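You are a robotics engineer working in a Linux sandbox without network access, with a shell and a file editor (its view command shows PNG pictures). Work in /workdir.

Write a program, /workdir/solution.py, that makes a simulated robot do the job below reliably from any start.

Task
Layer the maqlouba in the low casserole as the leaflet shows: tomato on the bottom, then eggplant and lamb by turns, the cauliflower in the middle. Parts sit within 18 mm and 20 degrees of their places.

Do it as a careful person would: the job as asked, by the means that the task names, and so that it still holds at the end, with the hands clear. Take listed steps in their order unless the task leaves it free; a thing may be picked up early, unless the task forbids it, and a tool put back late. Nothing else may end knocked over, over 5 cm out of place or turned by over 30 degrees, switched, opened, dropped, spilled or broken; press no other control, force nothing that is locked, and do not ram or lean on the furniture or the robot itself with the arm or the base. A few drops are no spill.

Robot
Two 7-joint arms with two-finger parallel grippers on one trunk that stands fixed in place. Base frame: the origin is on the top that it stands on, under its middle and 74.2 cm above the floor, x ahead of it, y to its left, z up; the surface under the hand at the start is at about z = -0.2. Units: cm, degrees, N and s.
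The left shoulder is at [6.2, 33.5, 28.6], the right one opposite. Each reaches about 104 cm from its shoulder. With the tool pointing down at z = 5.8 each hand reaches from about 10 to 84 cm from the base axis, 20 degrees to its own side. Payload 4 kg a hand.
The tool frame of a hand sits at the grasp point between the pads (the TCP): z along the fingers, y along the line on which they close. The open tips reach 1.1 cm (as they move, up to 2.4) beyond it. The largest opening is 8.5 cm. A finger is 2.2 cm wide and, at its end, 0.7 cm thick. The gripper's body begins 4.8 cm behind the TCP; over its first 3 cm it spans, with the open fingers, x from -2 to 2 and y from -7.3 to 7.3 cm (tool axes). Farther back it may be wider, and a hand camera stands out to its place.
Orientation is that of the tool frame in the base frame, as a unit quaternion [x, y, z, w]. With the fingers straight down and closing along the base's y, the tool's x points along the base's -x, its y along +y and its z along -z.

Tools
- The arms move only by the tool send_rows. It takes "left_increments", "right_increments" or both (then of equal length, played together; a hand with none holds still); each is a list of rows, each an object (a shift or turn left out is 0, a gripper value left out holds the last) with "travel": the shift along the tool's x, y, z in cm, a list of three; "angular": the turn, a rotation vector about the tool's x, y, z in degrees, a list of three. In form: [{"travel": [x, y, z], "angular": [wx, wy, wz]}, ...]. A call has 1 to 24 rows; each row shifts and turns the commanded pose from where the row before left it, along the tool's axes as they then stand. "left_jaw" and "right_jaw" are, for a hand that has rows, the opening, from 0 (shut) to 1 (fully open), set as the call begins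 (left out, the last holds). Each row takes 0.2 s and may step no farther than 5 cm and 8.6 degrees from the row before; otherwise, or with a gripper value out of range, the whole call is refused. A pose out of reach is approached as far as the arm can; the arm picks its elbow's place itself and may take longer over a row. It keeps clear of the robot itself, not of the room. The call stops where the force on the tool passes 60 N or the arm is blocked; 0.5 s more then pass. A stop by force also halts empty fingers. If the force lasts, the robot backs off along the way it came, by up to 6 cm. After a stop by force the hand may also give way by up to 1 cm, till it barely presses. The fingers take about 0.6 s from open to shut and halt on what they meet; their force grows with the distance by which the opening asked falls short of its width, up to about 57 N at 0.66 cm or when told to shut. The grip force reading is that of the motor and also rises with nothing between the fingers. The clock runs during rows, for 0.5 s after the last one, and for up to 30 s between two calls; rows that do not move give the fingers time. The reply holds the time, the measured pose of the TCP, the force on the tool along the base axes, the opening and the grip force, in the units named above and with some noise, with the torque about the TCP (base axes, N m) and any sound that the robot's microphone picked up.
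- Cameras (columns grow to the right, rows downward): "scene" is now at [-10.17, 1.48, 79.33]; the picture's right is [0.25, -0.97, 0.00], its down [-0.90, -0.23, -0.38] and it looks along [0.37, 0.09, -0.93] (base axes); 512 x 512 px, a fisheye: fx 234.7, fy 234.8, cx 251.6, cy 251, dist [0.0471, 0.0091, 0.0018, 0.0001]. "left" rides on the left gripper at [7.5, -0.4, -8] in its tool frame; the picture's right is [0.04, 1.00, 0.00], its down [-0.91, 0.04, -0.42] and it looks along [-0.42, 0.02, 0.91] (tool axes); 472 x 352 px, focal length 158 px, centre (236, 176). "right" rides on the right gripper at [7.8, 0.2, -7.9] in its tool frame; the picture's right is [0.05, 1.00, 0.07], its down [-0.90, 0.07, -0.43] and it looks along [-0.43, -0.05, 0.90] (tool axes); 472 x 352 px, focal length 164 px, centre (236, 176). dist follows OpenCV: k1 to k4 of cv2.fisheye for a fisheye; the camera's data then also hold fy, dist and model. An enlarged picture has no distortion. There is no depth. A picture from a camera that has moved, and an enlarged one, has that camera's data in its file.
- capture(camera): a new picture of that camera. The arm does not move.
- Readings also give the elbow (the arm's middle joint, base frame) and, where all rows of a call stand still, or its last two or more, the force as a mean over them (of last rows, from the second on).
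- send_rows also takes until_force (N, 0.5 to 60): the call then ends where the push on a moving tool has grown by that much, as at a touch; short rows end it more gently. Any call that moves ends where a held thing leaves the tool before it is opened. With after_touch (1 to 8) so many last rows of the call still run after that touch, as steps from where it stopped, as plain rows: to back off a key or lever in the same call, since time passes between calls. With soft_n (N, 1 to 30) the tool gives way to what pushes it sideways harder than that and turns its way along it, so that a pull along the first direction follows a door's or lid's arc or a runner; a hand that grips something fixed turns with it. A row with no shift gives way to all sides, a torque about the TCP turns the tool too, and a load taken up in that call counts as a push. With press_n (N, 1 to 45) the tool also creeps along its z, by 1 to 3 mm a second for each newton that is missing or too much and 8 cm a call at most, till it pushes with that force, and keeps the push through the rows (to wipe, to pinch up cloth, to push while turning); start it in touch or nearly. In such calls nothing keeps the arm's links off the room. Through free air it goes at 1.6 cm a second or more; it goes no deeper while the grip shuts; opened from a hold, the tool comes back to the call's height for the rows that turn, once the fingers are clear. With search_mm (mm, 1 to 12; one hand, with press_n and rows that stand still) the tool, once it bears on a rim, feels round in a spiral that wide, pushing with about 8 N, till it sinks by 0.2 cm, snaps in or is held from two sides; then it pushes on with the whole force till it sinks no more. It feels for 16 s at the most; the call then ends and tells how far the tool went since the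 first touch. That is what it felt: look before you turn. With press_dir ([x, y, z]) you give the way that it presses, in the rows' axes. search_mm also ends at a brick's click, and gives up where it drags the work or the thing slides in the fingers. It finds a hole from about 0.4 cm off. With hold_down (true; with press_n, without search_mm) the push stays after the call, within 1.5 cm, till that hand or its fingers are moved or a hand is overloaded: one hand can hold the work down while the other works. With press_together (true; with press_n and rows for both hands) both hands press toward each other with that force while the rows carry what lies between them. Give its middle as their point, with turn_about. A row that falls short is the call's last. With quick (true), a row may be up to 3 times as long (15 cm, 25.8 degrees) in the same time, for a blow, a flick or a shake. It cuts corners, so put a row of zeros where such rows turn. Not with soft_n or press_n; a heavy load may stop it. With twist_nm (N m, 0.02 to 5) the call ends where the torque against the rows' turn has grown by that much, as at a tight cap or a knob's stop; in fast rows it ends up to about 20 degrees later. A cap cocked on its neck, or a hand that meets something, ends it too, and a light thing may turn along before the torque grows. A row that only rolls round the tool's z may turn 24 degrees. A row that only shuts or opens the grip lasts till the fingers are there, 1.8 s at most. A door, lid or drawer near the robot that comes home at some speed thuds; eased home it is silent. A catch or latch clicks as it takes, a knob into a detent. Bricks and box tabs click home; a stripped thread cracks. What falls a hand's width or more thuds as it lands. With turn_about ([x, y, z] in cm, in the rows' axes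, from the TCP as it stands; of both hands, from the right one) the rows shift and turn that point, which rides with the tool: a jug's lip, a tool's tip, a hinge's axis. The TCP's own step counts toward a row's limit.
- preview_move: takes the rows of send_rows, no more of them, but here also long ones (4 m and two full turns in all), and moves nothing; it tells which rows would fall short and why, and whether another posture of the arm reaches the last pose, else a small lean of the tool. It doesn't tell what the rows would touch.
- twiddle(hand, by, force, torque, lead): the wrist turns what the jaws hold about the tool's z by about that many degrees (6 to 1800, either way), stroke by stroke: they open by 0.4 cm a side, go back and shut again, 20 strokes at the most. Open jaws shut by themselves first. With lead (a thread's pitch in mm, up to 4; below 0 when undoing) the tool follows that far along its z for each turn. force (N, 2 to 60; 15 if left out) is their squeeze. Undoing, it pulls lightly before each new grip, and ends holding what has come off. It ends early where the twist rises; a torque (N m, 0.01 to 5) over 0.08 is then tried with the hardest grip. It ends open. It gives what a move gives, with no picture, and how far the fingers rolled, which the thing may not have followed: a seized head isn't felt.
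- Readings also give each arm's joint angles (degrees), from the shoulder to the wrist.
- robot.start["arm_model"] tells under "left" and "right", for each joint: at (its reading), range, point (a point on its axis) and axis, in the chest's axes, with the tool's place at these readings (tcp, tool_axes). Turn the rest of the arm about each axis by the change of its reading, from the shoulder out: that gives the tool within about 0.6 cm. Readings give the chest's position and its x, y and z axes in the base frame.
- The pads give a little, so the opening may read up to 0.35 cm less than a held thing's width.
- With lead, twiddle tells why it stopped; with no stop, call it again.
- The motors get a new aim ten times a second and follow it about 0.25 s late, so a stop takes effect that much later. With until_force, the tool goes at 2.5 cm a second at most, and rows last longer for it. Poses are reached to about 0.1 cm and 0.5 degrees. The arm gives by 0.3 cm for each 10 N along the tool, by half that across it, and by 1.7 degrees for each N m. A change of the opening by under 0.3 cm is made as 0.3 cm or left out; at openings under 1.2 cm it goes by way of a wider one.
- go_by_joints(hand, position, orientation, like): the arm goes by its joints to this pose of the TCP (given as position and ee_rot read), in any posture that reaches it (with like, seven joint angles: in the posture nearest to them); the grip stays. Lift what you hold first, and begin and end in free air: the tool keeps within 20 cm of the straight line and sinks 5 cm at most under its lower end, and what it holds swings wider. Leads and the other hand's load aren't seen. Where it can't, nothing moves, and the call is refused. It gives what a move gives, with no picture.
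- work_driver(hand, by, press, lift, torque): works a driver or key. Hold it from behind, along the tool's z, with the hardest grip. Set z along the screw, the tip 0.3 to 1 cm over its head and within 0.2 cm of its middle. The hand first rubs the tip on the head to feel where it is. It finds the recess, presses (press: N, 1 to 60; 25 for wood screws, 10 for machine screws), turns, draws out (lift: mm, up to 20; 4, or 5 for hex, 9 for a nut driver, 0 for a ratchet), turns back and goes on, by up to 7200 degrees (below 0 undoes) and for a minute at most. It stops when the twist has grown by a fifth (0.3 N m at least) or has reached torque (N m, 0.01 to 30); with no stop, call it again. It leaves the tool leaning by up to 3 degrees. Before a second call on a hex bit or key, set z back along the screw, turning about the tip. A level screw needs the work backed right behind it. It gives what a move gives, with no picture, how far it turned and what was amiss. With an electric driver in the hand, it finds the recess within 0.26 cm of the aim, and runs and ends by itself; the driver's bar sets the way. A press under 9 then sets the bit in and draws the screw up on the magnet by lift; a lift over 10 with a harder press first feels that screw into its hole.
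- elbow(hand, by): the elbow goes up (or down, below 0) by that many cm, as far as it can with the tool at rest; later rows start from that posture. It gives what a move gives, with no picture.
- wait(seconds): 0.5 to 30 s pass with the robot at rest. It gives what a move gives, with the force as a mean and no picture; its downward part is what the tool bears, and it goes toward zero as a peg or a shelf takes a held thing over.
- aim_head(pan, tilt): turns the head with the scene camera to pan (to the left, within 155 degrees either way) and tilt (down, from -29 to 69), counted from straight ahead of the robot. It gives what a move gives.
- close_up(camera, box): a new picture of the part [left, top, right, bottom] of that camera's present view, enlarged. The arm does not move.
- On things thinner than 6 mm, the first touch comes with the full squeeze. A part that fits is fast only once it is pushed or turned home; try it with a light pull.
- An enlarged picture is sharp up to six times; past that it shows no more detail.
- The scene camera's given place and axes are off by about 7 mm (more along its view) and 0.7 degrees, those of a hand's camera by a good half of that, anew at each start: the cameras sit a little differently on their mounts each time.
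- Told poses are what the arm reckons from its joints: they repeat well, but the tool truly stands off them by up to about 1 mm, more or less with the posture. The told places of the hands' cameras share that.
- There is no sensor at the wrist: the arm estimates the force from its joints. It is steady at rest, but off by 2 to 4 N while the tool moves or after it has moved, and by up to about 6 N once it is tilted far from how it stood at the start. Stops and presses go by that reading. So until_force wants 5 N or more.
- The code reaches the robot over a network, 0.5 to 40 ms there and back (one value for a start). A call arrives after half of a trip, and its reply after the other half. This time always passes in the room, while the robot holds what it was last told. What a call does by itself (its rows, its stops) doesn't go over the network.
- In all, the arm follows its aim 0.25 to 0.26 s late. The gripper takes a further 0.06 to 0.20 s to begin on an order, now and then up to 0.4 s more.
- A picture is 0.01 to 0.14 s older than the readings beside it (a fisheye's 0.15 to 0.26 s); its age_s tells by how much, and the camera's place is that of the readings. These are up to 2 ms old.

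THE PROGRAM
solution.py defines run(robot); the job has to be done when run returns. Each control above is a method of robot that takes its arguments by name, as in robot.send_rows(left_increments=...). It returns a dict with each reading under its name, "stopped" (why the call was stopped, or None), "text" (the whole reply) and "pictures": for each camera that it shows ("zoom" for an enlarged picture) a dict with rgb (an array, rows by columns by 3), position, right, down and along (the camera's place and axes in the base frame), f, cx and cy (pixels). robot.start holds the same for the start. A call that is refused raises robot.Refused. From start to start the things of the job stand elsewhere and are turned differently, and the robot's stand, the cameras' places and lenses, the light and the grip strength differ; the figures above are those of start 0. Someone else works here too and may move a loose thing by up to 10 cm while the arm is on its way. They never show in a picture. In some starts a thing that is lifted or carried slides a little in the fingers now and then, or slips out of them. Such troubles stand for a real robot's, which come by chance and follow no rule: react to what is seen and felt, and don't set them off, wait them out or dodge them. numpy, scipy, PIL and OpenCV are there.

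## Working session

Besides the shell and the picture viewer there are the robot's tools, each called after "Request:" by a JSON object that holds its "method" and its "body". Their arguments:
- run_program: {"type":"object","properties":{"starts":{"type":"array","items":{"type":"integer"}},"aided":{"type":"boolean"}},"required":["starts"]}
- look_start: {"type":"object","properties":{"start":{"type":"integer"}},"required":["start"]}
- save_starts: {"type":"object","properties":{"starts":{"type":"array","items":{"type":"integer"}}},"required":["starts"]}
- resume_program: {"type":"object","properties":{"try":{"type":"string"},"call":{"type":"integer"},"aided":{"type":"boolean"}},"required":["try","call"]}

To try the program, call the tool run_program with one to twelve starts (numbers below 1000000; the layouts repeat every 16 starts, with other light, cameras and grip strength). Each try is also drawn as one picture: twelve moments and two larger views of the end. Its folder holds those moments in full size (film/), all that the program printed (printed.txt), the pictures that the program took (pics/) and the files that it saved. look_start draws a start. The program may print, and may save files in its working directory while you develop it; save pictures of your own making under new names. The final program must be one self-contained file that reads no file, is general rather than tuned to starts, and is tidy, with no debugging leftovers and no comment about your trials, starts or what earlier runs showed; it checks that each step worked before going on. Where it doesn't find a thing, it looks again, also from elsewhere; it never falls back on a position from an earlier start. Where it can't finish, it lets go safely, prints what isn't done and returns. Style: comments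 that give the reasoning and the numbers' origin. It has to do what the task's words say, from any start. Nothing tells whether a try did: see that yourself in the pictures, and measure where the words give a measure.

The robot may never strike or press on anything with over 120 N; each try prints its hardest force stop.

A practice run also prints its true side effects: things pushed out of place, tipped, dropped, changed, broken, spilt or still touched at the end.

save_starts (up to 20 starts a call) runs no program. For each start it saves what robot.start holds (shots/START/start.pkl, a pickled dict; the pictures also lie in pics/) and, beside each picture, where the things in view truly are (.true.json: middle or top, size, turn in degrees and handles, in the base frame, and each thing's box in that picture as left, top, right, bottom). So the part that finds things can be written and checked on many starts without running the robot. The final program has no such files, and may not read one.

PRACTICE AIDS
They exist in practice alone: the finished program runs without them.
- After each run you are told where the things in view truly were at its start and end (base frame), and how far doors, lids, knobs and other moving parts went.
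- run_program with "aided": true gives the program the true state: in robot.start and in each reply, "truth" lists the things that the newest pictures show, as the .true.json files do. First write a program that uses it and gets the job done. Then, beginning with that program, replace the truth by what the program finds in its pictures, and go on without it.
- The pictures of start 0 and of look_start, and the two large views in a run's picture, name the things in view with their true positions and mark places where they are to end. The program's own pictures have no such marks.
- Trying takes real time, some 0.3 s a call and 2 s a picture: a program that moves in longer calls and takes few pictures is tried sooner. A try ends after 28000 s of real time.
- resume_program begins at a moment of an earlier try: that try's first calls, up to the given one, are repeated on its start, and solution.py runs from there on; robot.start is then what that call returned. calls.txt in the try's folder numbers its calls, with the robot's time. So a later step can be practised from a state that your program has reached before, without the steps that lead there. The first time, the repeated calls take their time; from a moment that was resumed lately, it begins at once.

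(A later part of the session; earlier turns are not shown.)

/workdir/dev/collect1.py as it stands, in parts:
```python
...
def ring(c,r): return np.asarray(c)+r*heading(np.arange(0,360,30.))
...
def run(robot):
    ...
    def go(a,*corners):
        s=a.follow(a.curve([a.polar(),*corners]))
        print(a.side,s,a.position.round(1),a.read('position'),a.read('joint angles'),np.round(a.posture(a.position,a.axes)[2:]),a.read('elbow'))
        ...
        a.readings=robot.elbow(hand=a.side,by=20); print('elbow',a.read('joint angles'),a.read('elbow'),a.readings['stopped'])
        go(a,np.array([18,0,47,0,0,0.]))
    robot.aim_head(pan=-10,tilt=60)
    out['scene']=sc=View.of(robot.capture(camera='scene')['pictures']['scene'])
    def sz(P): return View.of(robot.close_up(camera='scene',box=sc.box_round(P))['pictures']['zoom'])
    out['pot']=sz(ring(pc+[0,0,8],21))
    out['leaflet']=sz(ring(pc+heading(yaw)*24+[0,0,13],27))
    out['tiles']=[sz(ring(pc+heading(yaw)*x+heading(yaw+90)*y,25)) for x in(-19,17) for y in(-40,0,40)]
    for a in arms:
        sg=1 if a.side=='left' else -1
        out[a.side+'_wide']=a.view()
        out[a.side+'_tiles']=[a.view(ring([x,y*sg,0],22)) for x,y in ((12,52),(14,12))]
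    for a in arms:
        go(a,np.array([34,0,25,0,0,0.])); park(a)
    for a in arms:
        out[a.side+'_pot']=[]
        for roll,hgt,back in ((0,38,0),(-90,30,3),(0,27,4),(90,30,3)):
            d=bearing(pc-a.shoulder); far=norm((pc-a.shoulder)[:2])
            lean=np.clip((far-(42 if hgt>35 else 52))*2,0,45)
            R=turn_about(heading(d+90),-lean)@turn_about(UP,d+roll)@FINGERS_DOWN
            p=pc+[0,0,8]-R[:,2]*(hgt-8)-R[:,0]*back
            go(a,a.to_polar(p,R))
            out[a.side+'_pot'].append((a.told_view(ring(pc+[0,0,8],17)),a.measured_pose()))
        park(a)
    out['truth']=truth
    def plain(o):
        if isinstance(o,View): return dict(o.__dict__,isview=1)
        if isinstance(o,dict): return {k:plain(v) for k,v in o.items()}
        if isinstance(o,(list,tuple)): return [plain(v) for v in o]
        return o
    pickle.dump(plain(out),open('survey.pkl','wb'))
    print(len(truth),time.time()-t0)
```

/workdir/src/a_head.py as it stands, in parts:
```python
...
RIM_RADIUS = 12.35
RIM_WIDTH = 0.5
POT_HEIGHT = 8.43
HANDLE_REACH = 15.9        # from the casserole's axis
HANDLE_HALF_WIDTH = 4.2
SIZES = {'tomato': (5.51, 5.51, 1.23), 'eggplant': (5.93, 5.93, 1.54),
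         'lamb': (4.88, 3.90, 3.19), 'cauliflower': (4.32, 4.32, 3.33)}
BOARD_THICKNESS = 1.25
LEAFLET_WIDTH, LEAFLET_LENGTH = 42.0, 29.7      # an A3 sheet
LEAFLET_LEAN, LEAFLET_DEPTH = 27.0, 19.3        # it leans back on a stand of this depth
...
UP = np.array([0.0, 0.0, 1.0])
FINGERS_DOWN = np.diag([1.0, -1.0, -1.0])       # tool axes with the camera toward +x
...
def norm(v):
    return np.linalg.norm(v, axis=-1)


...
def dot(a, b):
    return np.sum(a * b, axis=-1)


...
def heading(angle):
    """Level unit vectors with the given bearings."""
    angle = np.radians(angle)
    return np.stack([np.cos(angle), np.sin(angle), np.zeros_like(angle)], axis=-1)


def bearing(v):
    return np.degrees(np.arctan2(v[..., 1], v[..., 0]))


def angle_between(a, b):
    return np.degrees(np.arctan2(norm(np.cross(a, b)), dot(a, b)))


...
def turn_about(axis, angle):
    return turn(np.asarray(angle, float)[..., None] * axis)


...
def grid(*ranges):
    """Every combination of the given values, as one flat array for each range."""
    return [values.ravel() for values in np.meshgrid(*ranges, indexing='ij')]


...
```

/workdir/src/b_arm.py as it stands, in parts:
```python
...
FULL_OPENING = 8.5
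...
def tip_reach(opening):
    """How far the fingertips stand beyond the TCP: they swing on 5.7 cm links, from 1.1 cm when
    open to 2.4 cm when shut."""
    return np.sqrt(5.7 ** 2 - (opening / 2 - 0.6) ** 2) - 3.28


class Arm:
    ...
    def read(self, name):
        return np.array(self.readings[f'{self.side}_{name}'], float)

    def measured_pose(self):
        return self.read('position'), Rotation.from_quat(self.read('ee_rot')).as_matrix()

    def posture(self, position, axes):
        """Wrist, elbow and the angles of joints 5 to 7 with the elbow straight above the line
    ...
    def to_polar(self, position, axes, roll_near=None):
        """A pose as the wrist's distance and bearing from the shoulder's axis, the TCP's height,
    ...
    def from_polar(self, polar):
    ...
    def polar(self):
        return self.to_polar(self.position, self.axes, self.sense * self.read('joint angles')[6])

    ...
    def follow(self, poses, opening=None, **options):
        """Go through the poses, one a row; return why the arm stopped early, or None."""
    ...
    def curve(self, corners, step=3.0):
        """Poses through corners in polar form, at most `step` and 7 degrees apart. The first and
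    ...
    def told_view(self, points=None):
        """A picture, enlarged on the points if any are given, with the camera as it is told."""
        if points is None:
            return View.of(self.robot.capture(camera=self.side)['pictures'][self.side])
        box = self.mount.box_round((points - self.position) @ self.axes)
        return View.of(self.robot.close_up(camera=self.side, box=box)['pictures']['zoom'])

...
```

```bash
cd /workdir; cat > src/c_world.py <<'E'
# --------------------------------------------------------------------------------------------
# What is known of the table, and how much room a pose has on it
# --------------------------------------------------------------------------------------------
BLOCKED = 100.0         # costs from here on mean that a pose can't be used


@dataclass(eq=False)
class Piece:
    """A piece of food. Its axes run along its length, its width and its thickness."""
    kind: str
    size: np.ndarray
    centre: np.ndarray
    axes: np.ndarray = field(default_factory=lambda: np.eye(3))
    score: float = 0.0          # how well it matched its kind
    measured: bool = False      # whether its pose comes from close views
    failures: int = 0

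    @property
    def tilt(self):
        return angle_between(self.axes[:, 2], UP)

    def distance(self, points):
        local = np.abs((points - self.centre) @ self.axes)
        half = self.size / 2
        if self.kind != 'lamb':
            sideways = norm(local[..., :2]) - half[0]
        elif self.measured:
            sideways = np.max(local[..., :2] - half[:2], axis=-1)
        else:
            sideways = norm(local[..., :2]) - 1.1 * half[0]     # its turn isn't known
        return prism_distance(sideways, local[..., 2] - half[2])


@dataclass
class Pot:
    rim: np.ndarray         # the middle of the rim
    scale: float
    far_handle: float       # its bearing

    @property
    def table(self):
        return self.rim[2] - POT_HEIGHT * self.scale

    def distance(self, points, solid):
        local = np.abs((points - self.rim) @ turn_about(UP, self.far_handle)) / self.scale
        over = (points[..., 2] - self.rim[2]) / self.scale
        outside = norm(local[..., :2]) - RIM_RADIUS
        wall = outside if solid else np.maximum(outside, -outside - RIM_WIDTH)
        handle = np.maximum(local[..., 0] - HANDLE_REACH, local[..., 1] - HANDLE_HALF_WIDTH)
        # The handles lie within 2.5 cm under the rim.
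        handle = prism_distance(np.maximum(handle, -outside), np.maximum(over, -over - 2.5))
        return self.scale * np.minimum(prism_distance(wall, over), handle)


@dataclass
class Leaflet:
    foot: np.ndarray        # the middle of its lower edge
    backward: float         # the bearing in which it leans

    def local(self, points):
        """Coordinates backward, to the left and upward from the foot."""
        return (points - self.foot) @ turn_about(UP, self.backward)

    def on_sheet(self, right, up):
        lean = np.radians(LEAFLET_LEAN)
        local = np.stack([up * np.sin(lean), -right, up * np.cos(lean)], axis=-1)
        return self.foot + local @ turn_about(UP, self.backward).T

    def distance(self, points):
        back, left, up = np.moveaxis(self.local(points), -1, 0)
        lean = np.radians(LEAFLET_LEAN)
        wedge = np.maximum.reduce([up * np.sin(lean) - back * np.cos(lean), back - LEAFLET_DEPTH,
                                   up - LEAFLET_LENGTH * np.cos(lean)])
        return prism_distance(wedge, np.abs(left) - LEAFLET_WIDTH / 2)


def prism_distance(a, b):
    """The signed distance from a solid, given those along two directions at right angles."""
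    return np.hypot(np.maximum(a, 0), np.maximum(b, 0)) + np.minimum(np.maximum(a, b), 0)


def tightness(value, least, ample):
    """A cost that is 0 for an ample value, 1 for the least acceptable one, and blocks beyond."""
    shortfall = np.maximum((ample - value) / (ample - least), 0)
    return shortfall ** 2 + BLOCKED * (shortfall > 1)


def hand_balls(arm, opening):
    """The hand as balls (x, y, z, radius) in the tool frame, measured on pictures of it."""
    half, tip = opening / 2, tip_reach(opening)
    pad = [(x, half + y, tip - back, 0) for x in (-1.1, 0, 1.1) for y in (0, 0.7)
           for back in (0, 1.2, 2.5)]
    backing = [(x, half + 1.3, tip - back, 0) for x in (-0.7, 0.7) for back in (0.6, 1.6, 2.8)]
    knuckle = [(x, half + 0.9, tip - 4.5, 0.8) for x in (-0.7, 0.7)]
    link = [ball for x in (-0.4, 0.4)
            for ball in np.linspace((x, half + 2.4, tip - 5.0, 0.7), (x, 6.1, -8.2, 0.7), 5)]
    body = [(0, 2, -6.8, 2), (0, 2, -8.6, 2.2), (2.7, 2.7, -10, 0), (-5.3, 1.6, -8.4, 0),
            (-5.3, 1.6, -12, 0), (6.3, 3, -15, 1.7)]
    side = np.array([*pad, *backing, *knuckle, *link, *body])
    wrist = [(0, 0, -z, 4.2) for z in (13, 17, 21, 25)] + [(0, 0, -arm.hand, 5.5)]
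    camera = [(*(arm.mount.position - 1.7 * arm.mount.axes[:, 2]), 2.1)]
    return np.vstack([side, side * [1, -1, 1, 1], wrist, camera])


def segment_distance(points, a, b):
    share = np.clip(dot(points - a, b - a) / dot(b - a, b - a), 0, 1)
    return norm(points - a - share[..., None] * (b - a))


class World:
    """The things on the table as last seen, and the choice of poses and paths among them."""

    def __init__(self, arms, pot, leaflet):
        self.arms, self.pot, self.leaflet = arms, pot, leaflet
        self.loose = []         # pieces that are still to be laid, sure and unsure ones
        self.laid = {}          # place -> piece
        # Walls aren't looked for. The leaflet stands square to the table, and the stretch to its
        # left and right in which things have been seen is taken as free.
        self.free = [0.0, 0.0]
        for arm in arms:
            self.note_free(arm.shoulder, 8.0)

    def note_free(self, point, radius=0.0):
        left = self.leaflet.local(point)[1]
        self.free = [min(self.free[0], left - radius), max(self.free[1], left + radius)]

    def other(self, arm):
        return self.arms[1 - self.arms.index(arm)]

    @staticmethod
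    def strain(arm, position, axes):
        """The cost of poses for the joints. The elbow's range lets the wrist be 24.3 to 73.5 cm
        from the shoulder; near a stop or with a straight wrist the elbow would swing out."""
        wrist, _, twist, bend, roll = arm.posture(position, axes)
        span = norm(wrist - arm.shoulder)
        return (tightness(span, 26.5, 31) + tightness(span, 72.5, 67)
                + tightness(norm((wrist - arm.shoulder)[..., :2]), 14, 20)
                + tightness(np.abs(twist), 100, 60) + tightness(bend, 113, 100)
                + 0.5 * tightness(bend, 5, 15) + tightness(np.abs(roll), 160, 95))

    def cost(self, arm, position, axes, opening, target=None, held=None, passing=False):
        """The cost of each of many poses. The fingers may be round `target`, or carry `held`
        (given in the tool frame). A hand that is only passing stays out of the casserole and
        farther from things."""
        total = self.strain(arm, position, axes)
        usable = passing | (total < BLOCKED)
        position, axes = position[usable], axes[usable]
        balls = hand_balls(arm, opening)
        if held is not None:
            edge = heading(np.arange(0, 360, 45)) * (held.size - held.size[2]) / 2
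            balls = np.vstack([balls, np.column_stack(
                [held.centre + edge @ held.axes.T, np.full(8, held.size[2] / 2)])])
        points = position[:, None] + balls[:, :3] @ np.swapaxes(axes, 1, 2)
        wrist, elbow = arm.posture(position, axes)[:2]
        forearm = np.stack([wrist + share * (elbow - wrist) for share in (0.25, 0.5)], axis=1)
        points = np.concatenate([points, forearm], axis=1)
        radii = np.append(balls[:, 3], [4.5, 4.5])
        fingers = np.append(balls[:, 2] > -2.0, [False, False])
        height = points[..., 2] - self.pot.table

        def gap(distances):
            return np.min(distances - radii, axis=1)

        extra = 1.0 if passing else 0.0
        cost = tightness(gap(self.pot.distance(points, passing)), 0.3 + extra, 1.3 + 2 * extra)
        cost += 2 * tightness(gap(self.leaflet.distance(points)), 1.2, 4.0)
        cost += tightness(gap(self.robot_distance(arm, points)), 1.5, 4.5)
        cost += tightness(gap(np.where(fingers & (not passing), 9, height - BOARD_THICKNESS)),
                          0.5, 1.5)
        for piece in [*self.loose, *self.laid.values()]:
            near = norm(position - piece.centre) < 20
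            if piece is not target and near.any():
                least, ample = (-0.15, 0.6) if piece.measured else (0.0, 1.3)
                cost[near] += tightness(gap(piece.distance(points[near])),
                                        least + extra, ample + extra)
        # A wall may stand a hand's width beyond the outermost piece, and a sill or shelf may
        # jut from it, so the wrist should rather not lean out.
        back, left, _ = np.moveaxis(self.leaflet.local(points), -1, 0)
        inside = np.minimum.reduce([left - self.free[0], self.free[1] - left,
                                    LEAFLET_DEPTH - 5 - back])
        cost += (np.minimum(gap(inside + np.interp(height, (12, 18), (5, 1))), 0) / 2.5) ** 2
        total[usable] += cost
        return total

    def robot_distance(self, arm, points):
        """From the mast with its foot and its plate, both arms' columns and the other arm."""
        from_mast, height = norm(points[..., :2]), points[..., 2]
        parts = [from_mast - 2.5, prism_distance(from_mast - 4.8, height - 10),
                 prism_distance(from_mast - 7.0, np.abs(height - 13) - 3)]
        parts += [segment_distance(points, each.shoulder * [1, 1, 0], each.shoulder)
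                  - np.interp(height, (15, 24), (4.8, 7)) for each in self.arms]
        other = self.other(arm)
        wrist, elbow = other.posture(other.position, other.axes)[:2]
        parts += [segment_distance(points, other.position, wrist) - 10,
                  segment_distance(points, wrist, elbow) - 7,
                  segment_distance(points, elbow, other.shoulder) - 7]
        return np.minimum.reduce(parts)

    def route(self, arm, position, axes, opening, held=None):
        """The cheapest of some paths to a pose: direct, or higher, nearer or farther round."""
        start, goal = arm.polar(), arm.to_polar(position, axes)
        paths = [[start, goal]]
        for inward in (0, 7, 15, -7):
            for height in (0, 16, 22, 33):
                bends = np.array([0.9 * start + 0.1 * goal, 0.1 * start + 0.9 * goal])
                bends[:, 0] -= inward
                bends[:, 2] = max(height, start[2], goal[2])
                paths.append([start, *bends, goal])
        best = (np.inf, None)
        for corners in paths:
            poses = arm.curve(corners)
            costs = self.cost(arm, *map(np.array, zip(*poses)), opening, held=held, passing=True)
            if costs.max() <= max(costs[0], costs[-1]) + 0.2 < BLOCKED:
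                return poses
            best = min(best, (costs.sum() + 0.05 * len(poses), poses), key=lambda pair: pair[0])
        return best[1]

    def viewpoints(self, arm, point, height, offsets, unlike=()):
        """Poses, best first and with their costs, that put the camera `height` over a point and
        one of `offsets` beside it, far from the camera places `unlike`."""
        level = bearing(point - arm.shoulder)
        roll, lean, offset, side = grid(np.arange(-120, 121, 30), (-45, -30, -15, 0, 15, 30),
                                        offsets, np.arange(0, 360, 30))
        axes = (turn_about(heading(level + 90), lean) @ turn_about(UP, level + roll)
                @ FINGERS_DOWN)
        camera = point + height * UP + offset[:, None] * heading(level + side)
        position = camera - axes @ arm.mount.position
        # The fingertips come into the picture 35 degrees from the tool's z, and the picture ends
        # 22 degrees on the other side; the point needs some 12 degrees of room round it.
        sight = np.einsum('ni,nij->nj', point - camera, axes)
        toward_fingers = np.degrees(np.arctan2(-sight[:, 0], sight[:, 2]))
        sideways = np.degrees(np.arctan2(np.abs(sight[:, 1]), sight[:, 2]))
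        cost = (tightness(toward_fingers, 25, 18) + tightness(toward_fingers, -8, 2)
                + tightness(sideways, 38, 25)) * 0.3
        for earlier in unlike:
            cost += tightness(norm(camera - earlier), 0.45 * height, 0.75 * height)
        keep = cost < 0.3 * BLOCKED
        position, axes, cost = position[keep], axes[keep], cost[keep] + (lean[keep] / 60) ** 2
        cost += self.cost(arm, position, axes, FULL_OPENING, passing=True)
        cost += np.abs(arm.posture(position, axes)[4] - arm.polar()[5]) / 300
        return [(cost[i], position[i], axes[i]) for i in np.argsort(cost)[:6] if cost[i] < BLOCKED]

    def resting_pose(self, arm):
        """A roomy pose that leaves the casserole and the table's middle to the other arm."""
        distance, direction, roll = grid((24, 30), np.arange(-70, 71, 10), (-45, 0, 45))
        level = np.zeros_like(roll)
        position, axes = arm.from_polar(
            np.column_stack([distance, direction, level + 20, level, level, roll]))
        from_middle = segment_distance(position * [1, 1, 0], self.pot.rim * [1, 1, 0],
                                       self.other(arm).shoulder * [1, 1, 0])
        cost = (self.cost(arm, position, axes, FULL_OPENING, passing=True)
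                + (np.minimum(from_middle - 38, 0) / 10) ** 2
                + (np.abs(direction) + np.abs(roll)) / 500)
        return position[np.argmin(cost)], axes[np.argmin(cost)]


E
python3 - <<'E'
s=open('/workdir/dev/collect1.py').read()
a=s.index("    for a in arms:\n        go(a,np.array([34"); b=s.index("    out['truth']")
s=s[:a]+'''    lf=[t for t in truth if t['name']=='leaflet']
    if lf: L=Leaflet(np.array([*lf[0]['centre'][:2],lf[0]['foot_top_z'][0]])-9.65*heading(lf[0]['yaw']+90),lf[0]['yaw']+90)
    else: print('no leaflet'); L=Leaflet(pc+17*heading(0.),0.)
    W=World(arms,Pot(pc+[0,0,pot['foot_top_z'][1]],pot['size'][0]/24.7,yaw),L)
    for t in truth:
        k=t['name'].split()[0]
        if k in SIZES: W.loose.append(Piece(k,np.array(t['size']),np.array(t['centre']))); W.note_free(W.loose[-1].centre)
    def travel(a,p,R):
        t=time.time(); poses=W.route(a,p,R,8.5); t=time.time()-t
        s=a.follow(poses)
        print(a.side,s,len(poses),round(t,2),a.read('position'),a.read('joint angles'),np.round(a.posture(a.position,a.axes)[2:]),norm(a.read('elbow')-a.posture(a.position,a.axes)[1]).round(1))
    for a in arms: go(a,np.array([32,0,25,0,0,0.]))
    for a in arms: travel(a,*W.resting_pose(a))
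    out['close']=[]
    rng=np.random.default_rng(int(time.time()))
    for a in arms:
        out[a.side+'_pot']=[]
        for roll,hgt,back in ((0,36,0),(-90,27,3),(0,25,4),(90,27,3)):
            d=bearing(pc-a.shoulder); lean=np.arange(-45,21,5.)
            R=turn_about(heading(d+90),lean)@turn_about(UP,d+roll)@FINGERS_DOWN
            p=pc+[0,0,8]-R[:,:,2]*(hgt-8)-R[:,:,0]*back
            c=W.cost(a,p,R,8.5,passing=True)+(lean/40)**2; i=np.argmin(c); print('cal',lean[i],c[i])
            travel(a,p[i],R[i])
            out[a.side+'_pot'].append((a.told_view(ring(pc+[0,0,8],17)),a.measured_pose()))
        for pc_ in W.loose:
            if min(arms,key=lambda a:abs(norm((pc_.centre-a.shoulder)[:2])-35)) is not a: continue
            c=pc_.centre+rng.normal(0,.7,3)*[1,1,.5]; vs=[]
            for k in range(2):
                vp=W.viewpoints(a,c,19,(6,9),[v.position for v in vs])
                if not vp: print('NOVIEW',pc_); break
                print('view',pc_.kind,pc_.centre,round(vp[0][0],2))
                travel(a,*vp[0][1:]); vs.append(a.told_view(ring(c,8)))
            out['close'].append((a.side,pc_.kind,pc_.centre,c,vs))
        travel(a,*W.resting_pose(a))
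'''+s[b:]
open('/workdir/dev/collect2.py','w').write(s)
E
cat src/a_head.py src/b_arm.py src/c_world.py dev/collect2.py > solution.py
```

```text
(no output)
```

Request:
{"method": "run_program", "body": {"starts": [9,10], "aided": true}}

```text
start 9: the program ran to its end; ended at 191 s after 107 calls; force stops 0; side effects: none; picture: runs/012_start9/film.png
truly, at the start (base frame, cm): low casserole middle [29.0, -21.2, 3.4], turned -89.0 degrees; tomato slice middle [0.5, -43.2, -0.2], turned -73.0 degrees; tomato slice middle [16.5, -39.7, 0.9], turned -123.0 degrees; tomato slice middle [37.2, -53.1, 0.9], turned 133.0 degrees; tomato slice middle [30.8, -47.1, 0.9], turned 114.0 degrees; tomato slice middle [34.0, -62.5, 0.9], turned 29.0 degrees; tomato slice middle [39.8, -39.6, 0.9], turned 147.0 degrees; tomato slice middle [45.0, -54.9, 0.9], turned -91.0 degrees; eggplant slice middle [9.5, 8.1, 0.5], turned -111.0 degrees; lamb chunk middle [29.9, 17.1, 0.8], turned -95.0 degrees; eggplant slice middle [11.6, -2.0, 0.8], turned -57.0 degrees; lamb chunk middle [14.7, 17.4, 0.8], turned 92.0 degrees; eggplant slice middle [37.1, 15.0, 0.7], turned -63.0 degrees; lamb chunk middle [27.2, -0.1, 1.9], turned -168.0 degrees; cauliflower floret middle [8.3, -10.9, 0.8], turned 117.0 degrees; leaflet middle [56.0, -20.7, 12.4], turned -89.0 degrees
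truly, at the end (base frame, cm): low casserole middle [29.0, -21.2, 3.4], turned -89.0 degrees; tomato slice middle [0.5, -43.2, -0.2], turned -73.0 degrees; tomato slice middle [16.5, -39.7, 0.9], turned -123.0 degrees; tomato slice middle [37.2, -53.1, 0.9], turned 133.0 degrees; tomato slice middle [30.8, -47.1, 0.9], turned 114.0 degrees; tomato slice middle [34.0, -62.5, 0.9], turned 29.0 degrees; tomato slice middle [39.8, -39.6, 0.9], turned 147.0 degrees; tomato slice middle [45.0, -54.9, 0.9], turned -91.0 degrees; eggplant slice middle [9.5, 8.1, 0.5], turned -111.0 degrees; lamb chunk middle [29.9, 17.1, 0.8], turned -95.0 degrees; eggplant slice middle [11.6, -2.0, 0.8], turned -57.0 degrees; lamb chunk middle [14.7, 17.4, 0.8], turned 92.0 degrees; eggplant slice middle [37.1, 15.0, 0.7], turned -63.0 degrees; lamb chunk middle [27.2, -0.1, 1.9], turned -168.0 degrees; cauliflower floret middle [8.3, -10.9, 0.8], turned 117.0 degrees; white cutting board middle [30.8, -49.9, -0.3], turned -86.0 degrees

start 10: the program ran to its end; ended at 191 s after 106 calls; force stops 1, the hardest at 60 N; side effects: none; picture: runs/012_start10/film.png
truly, at the start (base frame, cm): low casserole middle [44.8, -22.8, 3.6], turned -58.0 degrees; tomato slice middle [35.9, -46.1, 0.4], turned -22.0 degrees; tomato slice middle [42.1, -57.1, 0.4], turned 78.0 degrees; tomato slice middle [58.7, -69.0, 0.4], turned -9.0 degrees; tomato slice middle [79.3, -52.2, 1.2], turned 77.0 degrees; tomato slice middle [61.5, -40.8, 1.6], turned -126.0 degrees; tomato slice middle [20.3, -2.5, 1.6], turned -149.0 degrees; tomato slice middle [77.0, -39.4, 1.6], turned 172.0 degrees; eggplant slice middle [8.6, -12.9, 0.5], turned -122.0 degrees; lamb chunk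 middle [23.0, -19.5, 2.5], turned 41.0 degrees; eggplant slice middle [70.1, -30.8, 1.7], turned -80.0 degrees; lamb chunk middle [26.8, -12.7, 2.5], turned 38.0 degrees; eggplant slice middle [35.3, 11.0, 0.5], turned 162.0 degrees; lamb chunk middle [16.2, 3.2, 1.2], turned -175.0 degrees; cauliflower floret middle [35.9, 0.6, 2.6], turned -97.0 degrees; small serving board middle [26.3, -6.1, 0.4], turned -47.0 degrees
truly, at the end (base frame, cm): low casserole middle [44.6, -22.8, 3.6], turned -58.0 degrees; tomato slice middle [35.9, -46.1, 0.4], turned -22.0 degrees; tomato slice middle [42.1, -57.1, 0.4], turned 78.0 degrees; tomato slice middle [58.7, -69.0, 0.4], turned -9.0 degrees; tomato slice middle [79.3, -52.2, 1.2], turned 77.0 degrees; tomato slice middle [61.5, -40.8, 1.6], turned -126.0 degrees; tomato slice middle [20.3, -2.5, 1.6], turned -149.0 degrees; tomato slice middle [77.0, -39.4, 1.6], turned 172.0 degrees; eggplant slice middle [8.6, -12.9, 0.5], turned -122.0 degrees; lamb chunk middle [23.0, -19.5, 2.5], turned 41.0 degrees; eggplant slice middle [70.1, -30.8, 1.7], turned -80.0 degrees; lamb chunk middle [26.8, -12.7, 2.5], turned 38.0 degrees; eggplant slice middle [35.3, 11.0, 0.5], turned 162.0 degrees; lamb chunk middle [16.2, 3.2, 1.2], turned -175.0 degrees; cauliflower floret middle [35.9, 0.6, 2.6], turned -97.0 degrees; small serving board middle [26.3, -6.1, 0.4], turned -47.0 degrees
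```

```bash
cd /workdir; for d in $(ls -d runs/*|tail -2); do cat $d/log.txt | tr -s ' ' | awk '/^(left|right) None [0-9]/ {if ($NF>9) print; next} /^(left|right) None|^elbow/ {next} /^view/ {if ($NF>0.6) print; next} {print}'; done
```

```text
left stopped in row 24 (left hand): the arm was blocked (hand on something outside); the commanded pose is now the measured one [46.3 20.3 33.4] [46.26 20.26 33.39] [30.2 14.3 18.1 85.5 -5.8 79.5 32.9] [ -1. 79. -28.] [15.41 28.19 69.28]
no leaflet
left stopped in row 9 (left hand): the force on the tool passed its limit at 60 N (the readings are from after the stop); the commanded pose is now the measured one [32.2 33. 34. ] [32.18 32.99 33.98] [ 24.1 -7.1 21.6 106.7 2.2 80.7 -3.6] [-0. 81. -0.] [ 1.7 35.59 70.41]
cal -15.0 0.140625
cal -10.0 0.0625
cal -5.0 0.015625
cal -10.0 0.0625
left the arm fell short 10 0.0 [46.41 11.82 11.38] [ 18.8 33.4 -12.6 100.9 9.4 46.1 91.1] [ -0. 46. -100.] 4.1
left the arm fell short 10 0.0 [48.33 0.28 12.86] [ 29.1 41.6 -14.8 81.5 11.3 59.1 90. ] [ -0. 58. -99.] 4.7
cal 0.0 0.0
cal 0.0 0.0
cal 0.0 0.0
cal 0.0 0.0
right None 23 0.0 [ 55.34 -58.51 11.16] [ 2.4 55.1 60.4 80.6 -48.6 72. -63.7] [ 0. 57. -98.] 18.0
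right None 17 0.0 [ 66.07 -52.94 11.54] [ -1. 57.8 43.7 58.8 -37.2 75.3 -6.1] [ -0. 69. -26.] 10.6
view tomato [ 79.3 -52.2 1.2] 1.37
view tomato [ 77. -39.4 1.6] 1.13
right None 38 0.06 [ 66.37 -44.46 11.9 ] [ 8.4 44.9 35.8 85.2 -39.3 46.5 96.6] [ 3. 40. 70.] 10.0
NOVIEW Piece(kind='tomato', size=array([5. , 5. , 1.1]), centre=array([ 77. , -39.4, 1.6]), axes=array([[1., 0., 0.],
 [0., 1., 0.],
 [0., 0., 1.]]), score=0.0, measured=False, failures=0)
right None 20 0.0 [ 59.49 -28.03 12.69] [ 28.9 45.4 42.7 83.5 -32.4 63.7 51.4] [-0. 57. 26.] 11.9
right None 11 0.01 [ 60.98 -39.56 10.91] [ 19.2 41.6 43.7 99.2 -49. 42.5 49.9] [ 5. 31. 14.] 12.8
right None 28 0.0 [ 25.38 -55.95 19.81] [ 16.9 22.3 87.5 123. -26.6 58.7 35.1] [-0. 52. -0.] 15.3
20 125.26446294784546
cal -5.0 0.015625
cal 0.0 0.0
cal 0.0 0.0
cal 0.0 0.0
cal 0.0 0.0
cal 0.0 0.0006235176295426765
cal 0.0 0.0
cal 0.0 0.0006235176295426765
right None 34 0.03 [-10.72 -45.42 10.71] [-95.4 26.1 56.1 134.5 -20. 45.8 136.1] [ -6. 43. 101.] 12.2
view tomato [ 0.5 -43.2 -0.2] 1.23
right None 10 0.0 [-11.17 -36.42 9.52] [-118.1 31.5 38.6 133.4 -2.9 46.5 157.9] [-16. 49. 131.] 10.0
view tomato [ 16.5 -39.7 0.9] 1.24
right None 23 0.0 [ 26.96 -51.96 11.98] [ -1.2 19.9 52.2 132.8 -26.2 37.8 -34.1] [ -0. 33. -65.] 9.1
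right None 10 0.0 [ 42.72 -47.48 12.19] [ 14. 33. 51.4 113.3 -33.9 50. -62.6] [ 0. 42. -97.] 13.3
right None 10 0.0 [ 52.59 -50.59 12.24] [ 3.9 41.1 40.7 92.2 -29.9 58.3 -42.7] [ -0. 52. -68.] 11.3
view eggplant [9.5 8.1 0.5] 0.63
18 121.31190943717957
```

```bash
cd /workdir && ls && ls src dev runs && cat src/a_head.py
```

```text
dev
montage.py
pics
runs
shots
solution.py
src
start0
v
dev:
base.py
collect1.py
collect2.py
hand.py
layouts.json
layouts.py
leaf.py

runs:
002_start0
003_start10
004_start0
006_start0
007_start0
008_start0
009_start0
010_start1
010_start14
011_start1
011_start14
012_start10
012_start9

src:
a_head.py
b_arm.py
c_world.py
"""Layer the maqlouba in the low casserole, in the order and pattern of the leaflet.

The head camera finds the casserole, the leaflet and the food. Each hand camera is then
calibrated on the casserole's rim. Piece by piece, a hand looks from two sides, fits the piece's
shape, picks the grasp with most room, grips softly, checks how the piece sits in the fingers
and where the casserole stands, lays the piece down and looks whether it lies in its place.

Lengths are in cm, angles in degrees and forces in N, in the base frame unless stated otherwise.
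"""
from dataclasses import dataclass, field, replace

import cv2
import numpy as np
from scipy import ndimage
from scipy.optimize import least_squares
from scipy.spatial.transform import Rotation

# --------------------------------------------------------------------------------------------
# The things. Casserole and food share one scale, which is measured on the rim; these are their
# sizes at scale 1.
# --------------------------------------------------------------------------------------------
RIM_RADIUS = 12.35
RIM_WIDTH = 0.5
POT_HEIGHT = 8.43
HANDLE_REACH = 15.9        # from the casserole's axis
HANDLE_HALF_WIDTH = 4.2
SIZES = {'tomato': (5.51, 5.51, 1.23), 'eggplant': (5.93, 5.93, 1.54),
         'lamb': (4.88, 3.90, 3.19), 'cauliflower': (4.32, 4.32, 3.33)}
BOARD_THICKNESS = 1.25
LEAFLET_WIDTH, LEAFLET_LENGTH = 42.0, 29.7      # an A3 sheet
LEAFLET_LEAN, LEAFLET_DEPTH = 27.0, 19.3        # it leans back on a stand of this depth

# The leaflet's steps 2 to 6: the kind, its distance from the middle as a share of the rim's
# radius, and its bearings from the far handle, as measured in the drawing "from above".
STEPS = (('tomato', 0.0, (0,)),
         ('tomato', 0.546, (30, 90, 150, 210, 270, 330)),
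         ('eggplant', 0.513, (0, 120, 240)),
         ('lamb', 0.476, (60, 180, 300)),
         ('cauliflower', 0.0, (0,)))

UP = np.array([0.0, 0.0, 1.0])
FINGERS_DOWN = np.diag([1.0, -1.0, -1.0])       # tool axes with the camera toward +x


class Setback(Exception):
    """A step didn't work; the job can go on after another look."""


# --------------------------------------------------------------------------------------------
# Geometry
# --------------------------------------------------------------------------------------------
def norm(v):
    return np.linalg.norm(v, axis=-1)


def unit(v):
    return v / (norm(v)[..., None] + 1e-12)


def dot(a, b):
    return np.sum(a * b, axis=-1)


def wrap(angle, period=360.0):
    return (angle + period / 2) % period - period / 2


def heading(angle):
    """Level unit vectors with the given bearings."""
    angle = np.radians(angle)
    return np.stack([np.cos(angle), np.sin(angle), np.zeros_like(angle)], axis=-1)


def bearing(v):
    return np.degrees(np.arctan2(v[..., 1], v[..., 0]))


def angle_between(a, b):
    return np.degrees(np.arctan2(norm(np.cross(a, b)), dot(a, b)))


def angle_about(axis, a, b):
    """The signed angle from a to b, both at right angles to the axis."""
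    return np.degrees(np.arctan2(dot(axis, np.cross(a, b)), dot(a, b)))


def turn(vector):
    """Rotation matrices from rotation vectors."""
    vector = np.array(vector, float)
    matrices = Rotation.from_rotvec(vector.reshape(-1, 3), degrees=True).as_matrix()
    return matrices.reshape(vector.shape + (3,))


def turn_vector(matrix):
    return Rotation.from_matrix(matrix).as_rotvec(degrees=True)


def turn_about(axis, angle):
    return turn(np.asarray(angle, float)[..., None] * axis)


def swing(a, b):
    """The shortest rotation vector that takes direction a to direction b."""
    return unit(np.cross(a, b)) * angle_between(a, b)[..., None]


def grid(*ranges):
    """Every combination of the given values, as one flat array for each range."""
    return [values.ravel() for values in np.meshgrid(*ranges, indexing='ij')]


@dataclass
class View:
    """A picture with its camera; the columns of `axes` are right, down and along."""
    rgb: np.ndarray
    position: np.ndarray
    axes: np.ndarray
    focal: float
    centre: np.ndarray
    fisheye: np.ndarray = None

    @classmethod
    def of(cls, picture):
        axes = np.column_stack([picture[name] for name in ('right', 'down', 'along')])
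        return cls(np.asarray(picture['rgb']), np.array(picture['position'], float), axes,
                   picture['f'], np.array([picture['cx'], picture['cy']]) - 0.5,
                   picture['dist'] if picture.get('model') == 'fisheye' else None)

    def corrected(self, error):
        """The same view with the camera shifted (error[:3]) and turned (error[3:]) in its axes."""
        return replace(self, position=self.position + self.axes @ error[:3],
                       axes=self.axes @ turn(error[3:]))

    def project(self, points):
        local = (points - self.position) @ self.axes
        if self.fisheye is None:
            return self.centre + self.focal * local[..., :2] / np.maximum(local[..., 2:], 0.1)
        angle = np.arctan2(norm(local[..., :2]), local[..., 2])
        angle = angle * np.polyval([*self.fisheye[::-1], 1.0], angle ** 2)
        return self.centre + self.focal * unit(local[..., :2]) * angle[..., None]

    def rays(self, pixels):
        local = (pixels - self.centre) / self.focal
        return unit(local @ self.axes[:, :2].T + self.axes[:, 2])

    def shows(self, points):
        pixels = self.project(points)
        return np.all((pixels >= 1) & (pixels <= np.array(self.rgb.shape[1::-1]) - 2), axis=-1)

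    def sample(self, image, points):
        """The image's values where a two-dimensional array of points appears."""
        return cv2.remap(image, self.project(points).astype(np.float32), None, cv2.INTER_LINEAR,
                         borderMode=cv2.BORDER_REPLICATE)

    def box_round(self, points):
        size = np.array(self.rgb.shape[1::-1])
        pixels = self.project(points)
        low = np.clip(pixels.min(axis=0), 0, size - 40)
        high = np.clip(pixels.max(axis=0), low + 40, size)
        return [int(value) for value in (*low, *high)]
```

```bash
cd /workdir && cat src/b_arm.py
```

```text
# --------------------------------------------------------------------------------------------
# The arms
# --------------------------------------------------------------------------------------------
FULL_OPENING = 8.5
TOUCH_FORCE = 6.0       # just over the 2 to 4 N by which the force estimate errs in motion


def tip_reach(opening):
    """How far the fingertips stand beyond the TCP: they swing on 5.7 cm links, from 1.1 cm when
    open to 2.4 cm when shut."""
    return np.sqrt(5.7 ** 2 - (opening / 2 - 0.6) ** 2) - 3.28


class Arm:
    """One arm with its gripper and camera. A pose is a position and a matrix of tool axes."""

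    def __init__(self, robot, side):
        self.robot, self.side = robot, side
        start = robot.start
        model = start['arm_model'][side]
        joints = np.array(model['point']) + start['chest position']
        self.shoulder = np.array([*joints[0, :2], joints[1, 2]])
        self.upper_arm = norm(joints[3] - joints[1])
        self.forearm = norm(joints[5] - joints[3])
        self.hand = norm(np.array(model['tcp']) - model['point'][5])
        # The arms are mirror images: joints 1, 3, 5 and 7 count in opposite senses.
        self.sense = np.sign(model['axis'][0][2])
        self.readings = start
        self.position, self.axes = self.measured_pose()     # the commanded pose
        # The camera in the tool frame, and the error of that mounting once it is known.
        view = View.of(start['pictures'][side])
        self.mount = replace(view, position=(view.position - self.position) @ self.axes,
                             axes=self.axes.T @ view.axes)
        self.camera_error = np.zeros(6)

    def read(self, name):
        return np.array(self.readings[f'{self.side}_{name}'], float)

    def measured_pose(self):
        return self.read('position'), Rotation.from_quat(self.read('ee_rot')).as_matrix()

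    def posture(self, position, axes):
        """Wrist, elbow and the angles of joints 5 to 7 with the elbow straight above the line
        from shoulder to wrist, which is near what the arm picks itself."""
        along = axes[..., 2]
        wrist = position - self.hand * along
        span = norm(wrist - self.shoulder)[..., None]
        toward = (wrist - self.shoulder) / span
        hinge = unit(np.cross(UP, toward))
        ahead = (self.upper_arm ** 2 + span ** 2 - self.forearm ** 2) / (2 * span)
        rise = np.sqrt(np.maximum(self.upper_arm ** 2 - ahead ** 2, 0))
        elbow = self.shoulder + ahead * toward + rise * np.cross(toward, hinge)
        forearm = unit(wrist - elbow)
        wrist_hinge = unit(np.cross(forearm, along))
        return (wrist, elbow, angle_about(forearm, hinge, wrist_hinge),
                angle_between(forearm, along), angle_about(along, -axes[..., 1], wrist_hinge))

    def to_polar(self, position, axes, roll_near=None):
        """A pose as the wrist's distance and bearing from the shoulder's axis, the TCP's height,
        and the tool's lean (two numbers) and roll as seen along that bearing. Straight lines in
        these numbers go round the arm's own foot and keep joint 7 away from its stop."""
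        offset = position - self.hand * axes[:, 2] - self.shoulder
        local = turn_about(UP, -bearing(offset)) @ axes
        lean = swing(-UP, local[:, 2])
        if roll_near is None:
            roll_near = self.posture(position, axes)[4]
        roll = roll_near + wrap(bearing(turn(-lean) @ local[:, 0]) - roll_near)
        return np.array([norm(offset[:2]), bearing(offset), position[2], *lean[:2], roll])

    def from_polar(self, polar):
        distance, direction, height, lean_x, lean_y, roll = np.moveaxis(polar, -1, 0)
        lean = turn(np.stack([lean_x, lean_y, np.zeros_like(roll)], axis=-1))
        axes = turn_about(UP, direction) @ lean @ turn_about(UP, roll) @ FINGERS_DOWN
        position = (self.shoulder + distance[..., None] * heading(direction)
                    + self.hand * axes[..., 2])
        position[..., 2] = height
        return position, axes

    def polar(self):
        return self.to_polar(self.position, self.axes, self.sense * self.read('joint angles')[6])

    def rows(self, poses):
        position, axes = self.position, self.axes
        rows = []
        for next_position, next_axes in poses:
            rows.append({'travel': ((next_position - position) @ axes).tolist(),
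                         'angular': turn_vector(axes.T @ next_axes).tolist()})
            position, axes = next_position, next_axes
        return rows

    def can_follow(self, poses):
        reply = self.robot.preview_move(**{f'{self.side}_increments': self.rows(poses)})
        return 'fall short' not in reply['text']

    def follow(self, poses, opening=None, **options):
        """Go through the poses, one a row; return why the arm stopped early, or None."""
        if opening is not None:
            options[f'{self.side}_jaw'] = float(np.clip(opening / FULL_OPENING, 0, 1))
        for first in range(0, len(poses), 24):
            part = poses[first:first + 24]
            self.readings = self.robot.send_rows(
                **{f'{self.side}_increments': self.rows(part)}, **options)
            position, axes = self.measured_pose()
            stopped = self.readings['stopped']
            if not stopped and norm(position - part[-1][0]) > 1.0:
                stopped = 'the arm fell short'
            self.position, self.axes = (position, axes) if stopped else part[-1]
            if stopped:
                return stopped
        return None

    def line(self, position, axes=None, step=2.0):
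        """Poses along a straight line from the commanded pose, at most `step` and 6 degrees
        apart."""
        shift = position - self.position
        twist = np.zeros(3) if axes is None else turn_vector(self.axes.T @ axes)
        count = int(max(norm(shift) / step, norm(twist) / 6.0)) + 1
        return [(self.position + share * shift, self.axes @ turn(share * twist))
                for share in np.arange(1, count + 1) / count]

    def curve(self, corners, step=3.0):
        """Poses through corners in polar form, at most `step` and 7 degrees apart. The first and
        last rows are short, so that a held piece isn't jerked and pictures after it are sharp."""
        dense = np.concatenate([np.linspace(a, b, 60) for a, b in zip(corners, corners[1:])])
        position, axes = self.from_polar(dense)
        twist = norm(turn_vector(np.swapaxes(axes[:-1], 1, 2) @ axes[1:]))
        rows = np.cumsum([0, *np.maximum(norm(np.diff(position, axis=0)) / step, twist / 7.0)])
        lengths = np.array([0.3, 0.6, *[1.0] * max(int(rows[-1]), 0), 0.6, 0.3, 0.1, 0.0])
        marks = np.cumsum(lengths) / lengths.sum() * rows[-1]
        polar = np.column_stack([np.interp(marks, rows, column) for column in dense.T])
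        return list(zip(*self.from_polar(polar)))

    def set_jaws(self, opening):
        """Returns the width and the grip force that result."""
        self.follow([(self.position, self.axes)], opening)
        return float(self.read('gripper_width')), float(self.read('finger_force'))

    def told_view(self, points=None):
        """A picture, enlarged on the points if any are given, with the camera as it is told."""
        if points is None:
            return View.of(self.robot.capture(camera=self.side)['pictures'][self.side])
        box = self.mount.box_round((points - self.position) @ self.axes)
        return View.of(self.robot.close_up(camera=self.side, box=box)['pictures']['zoom'])

    def view(self, points=None):
        return self.told_view(points).corrected(self.camera_error)
```

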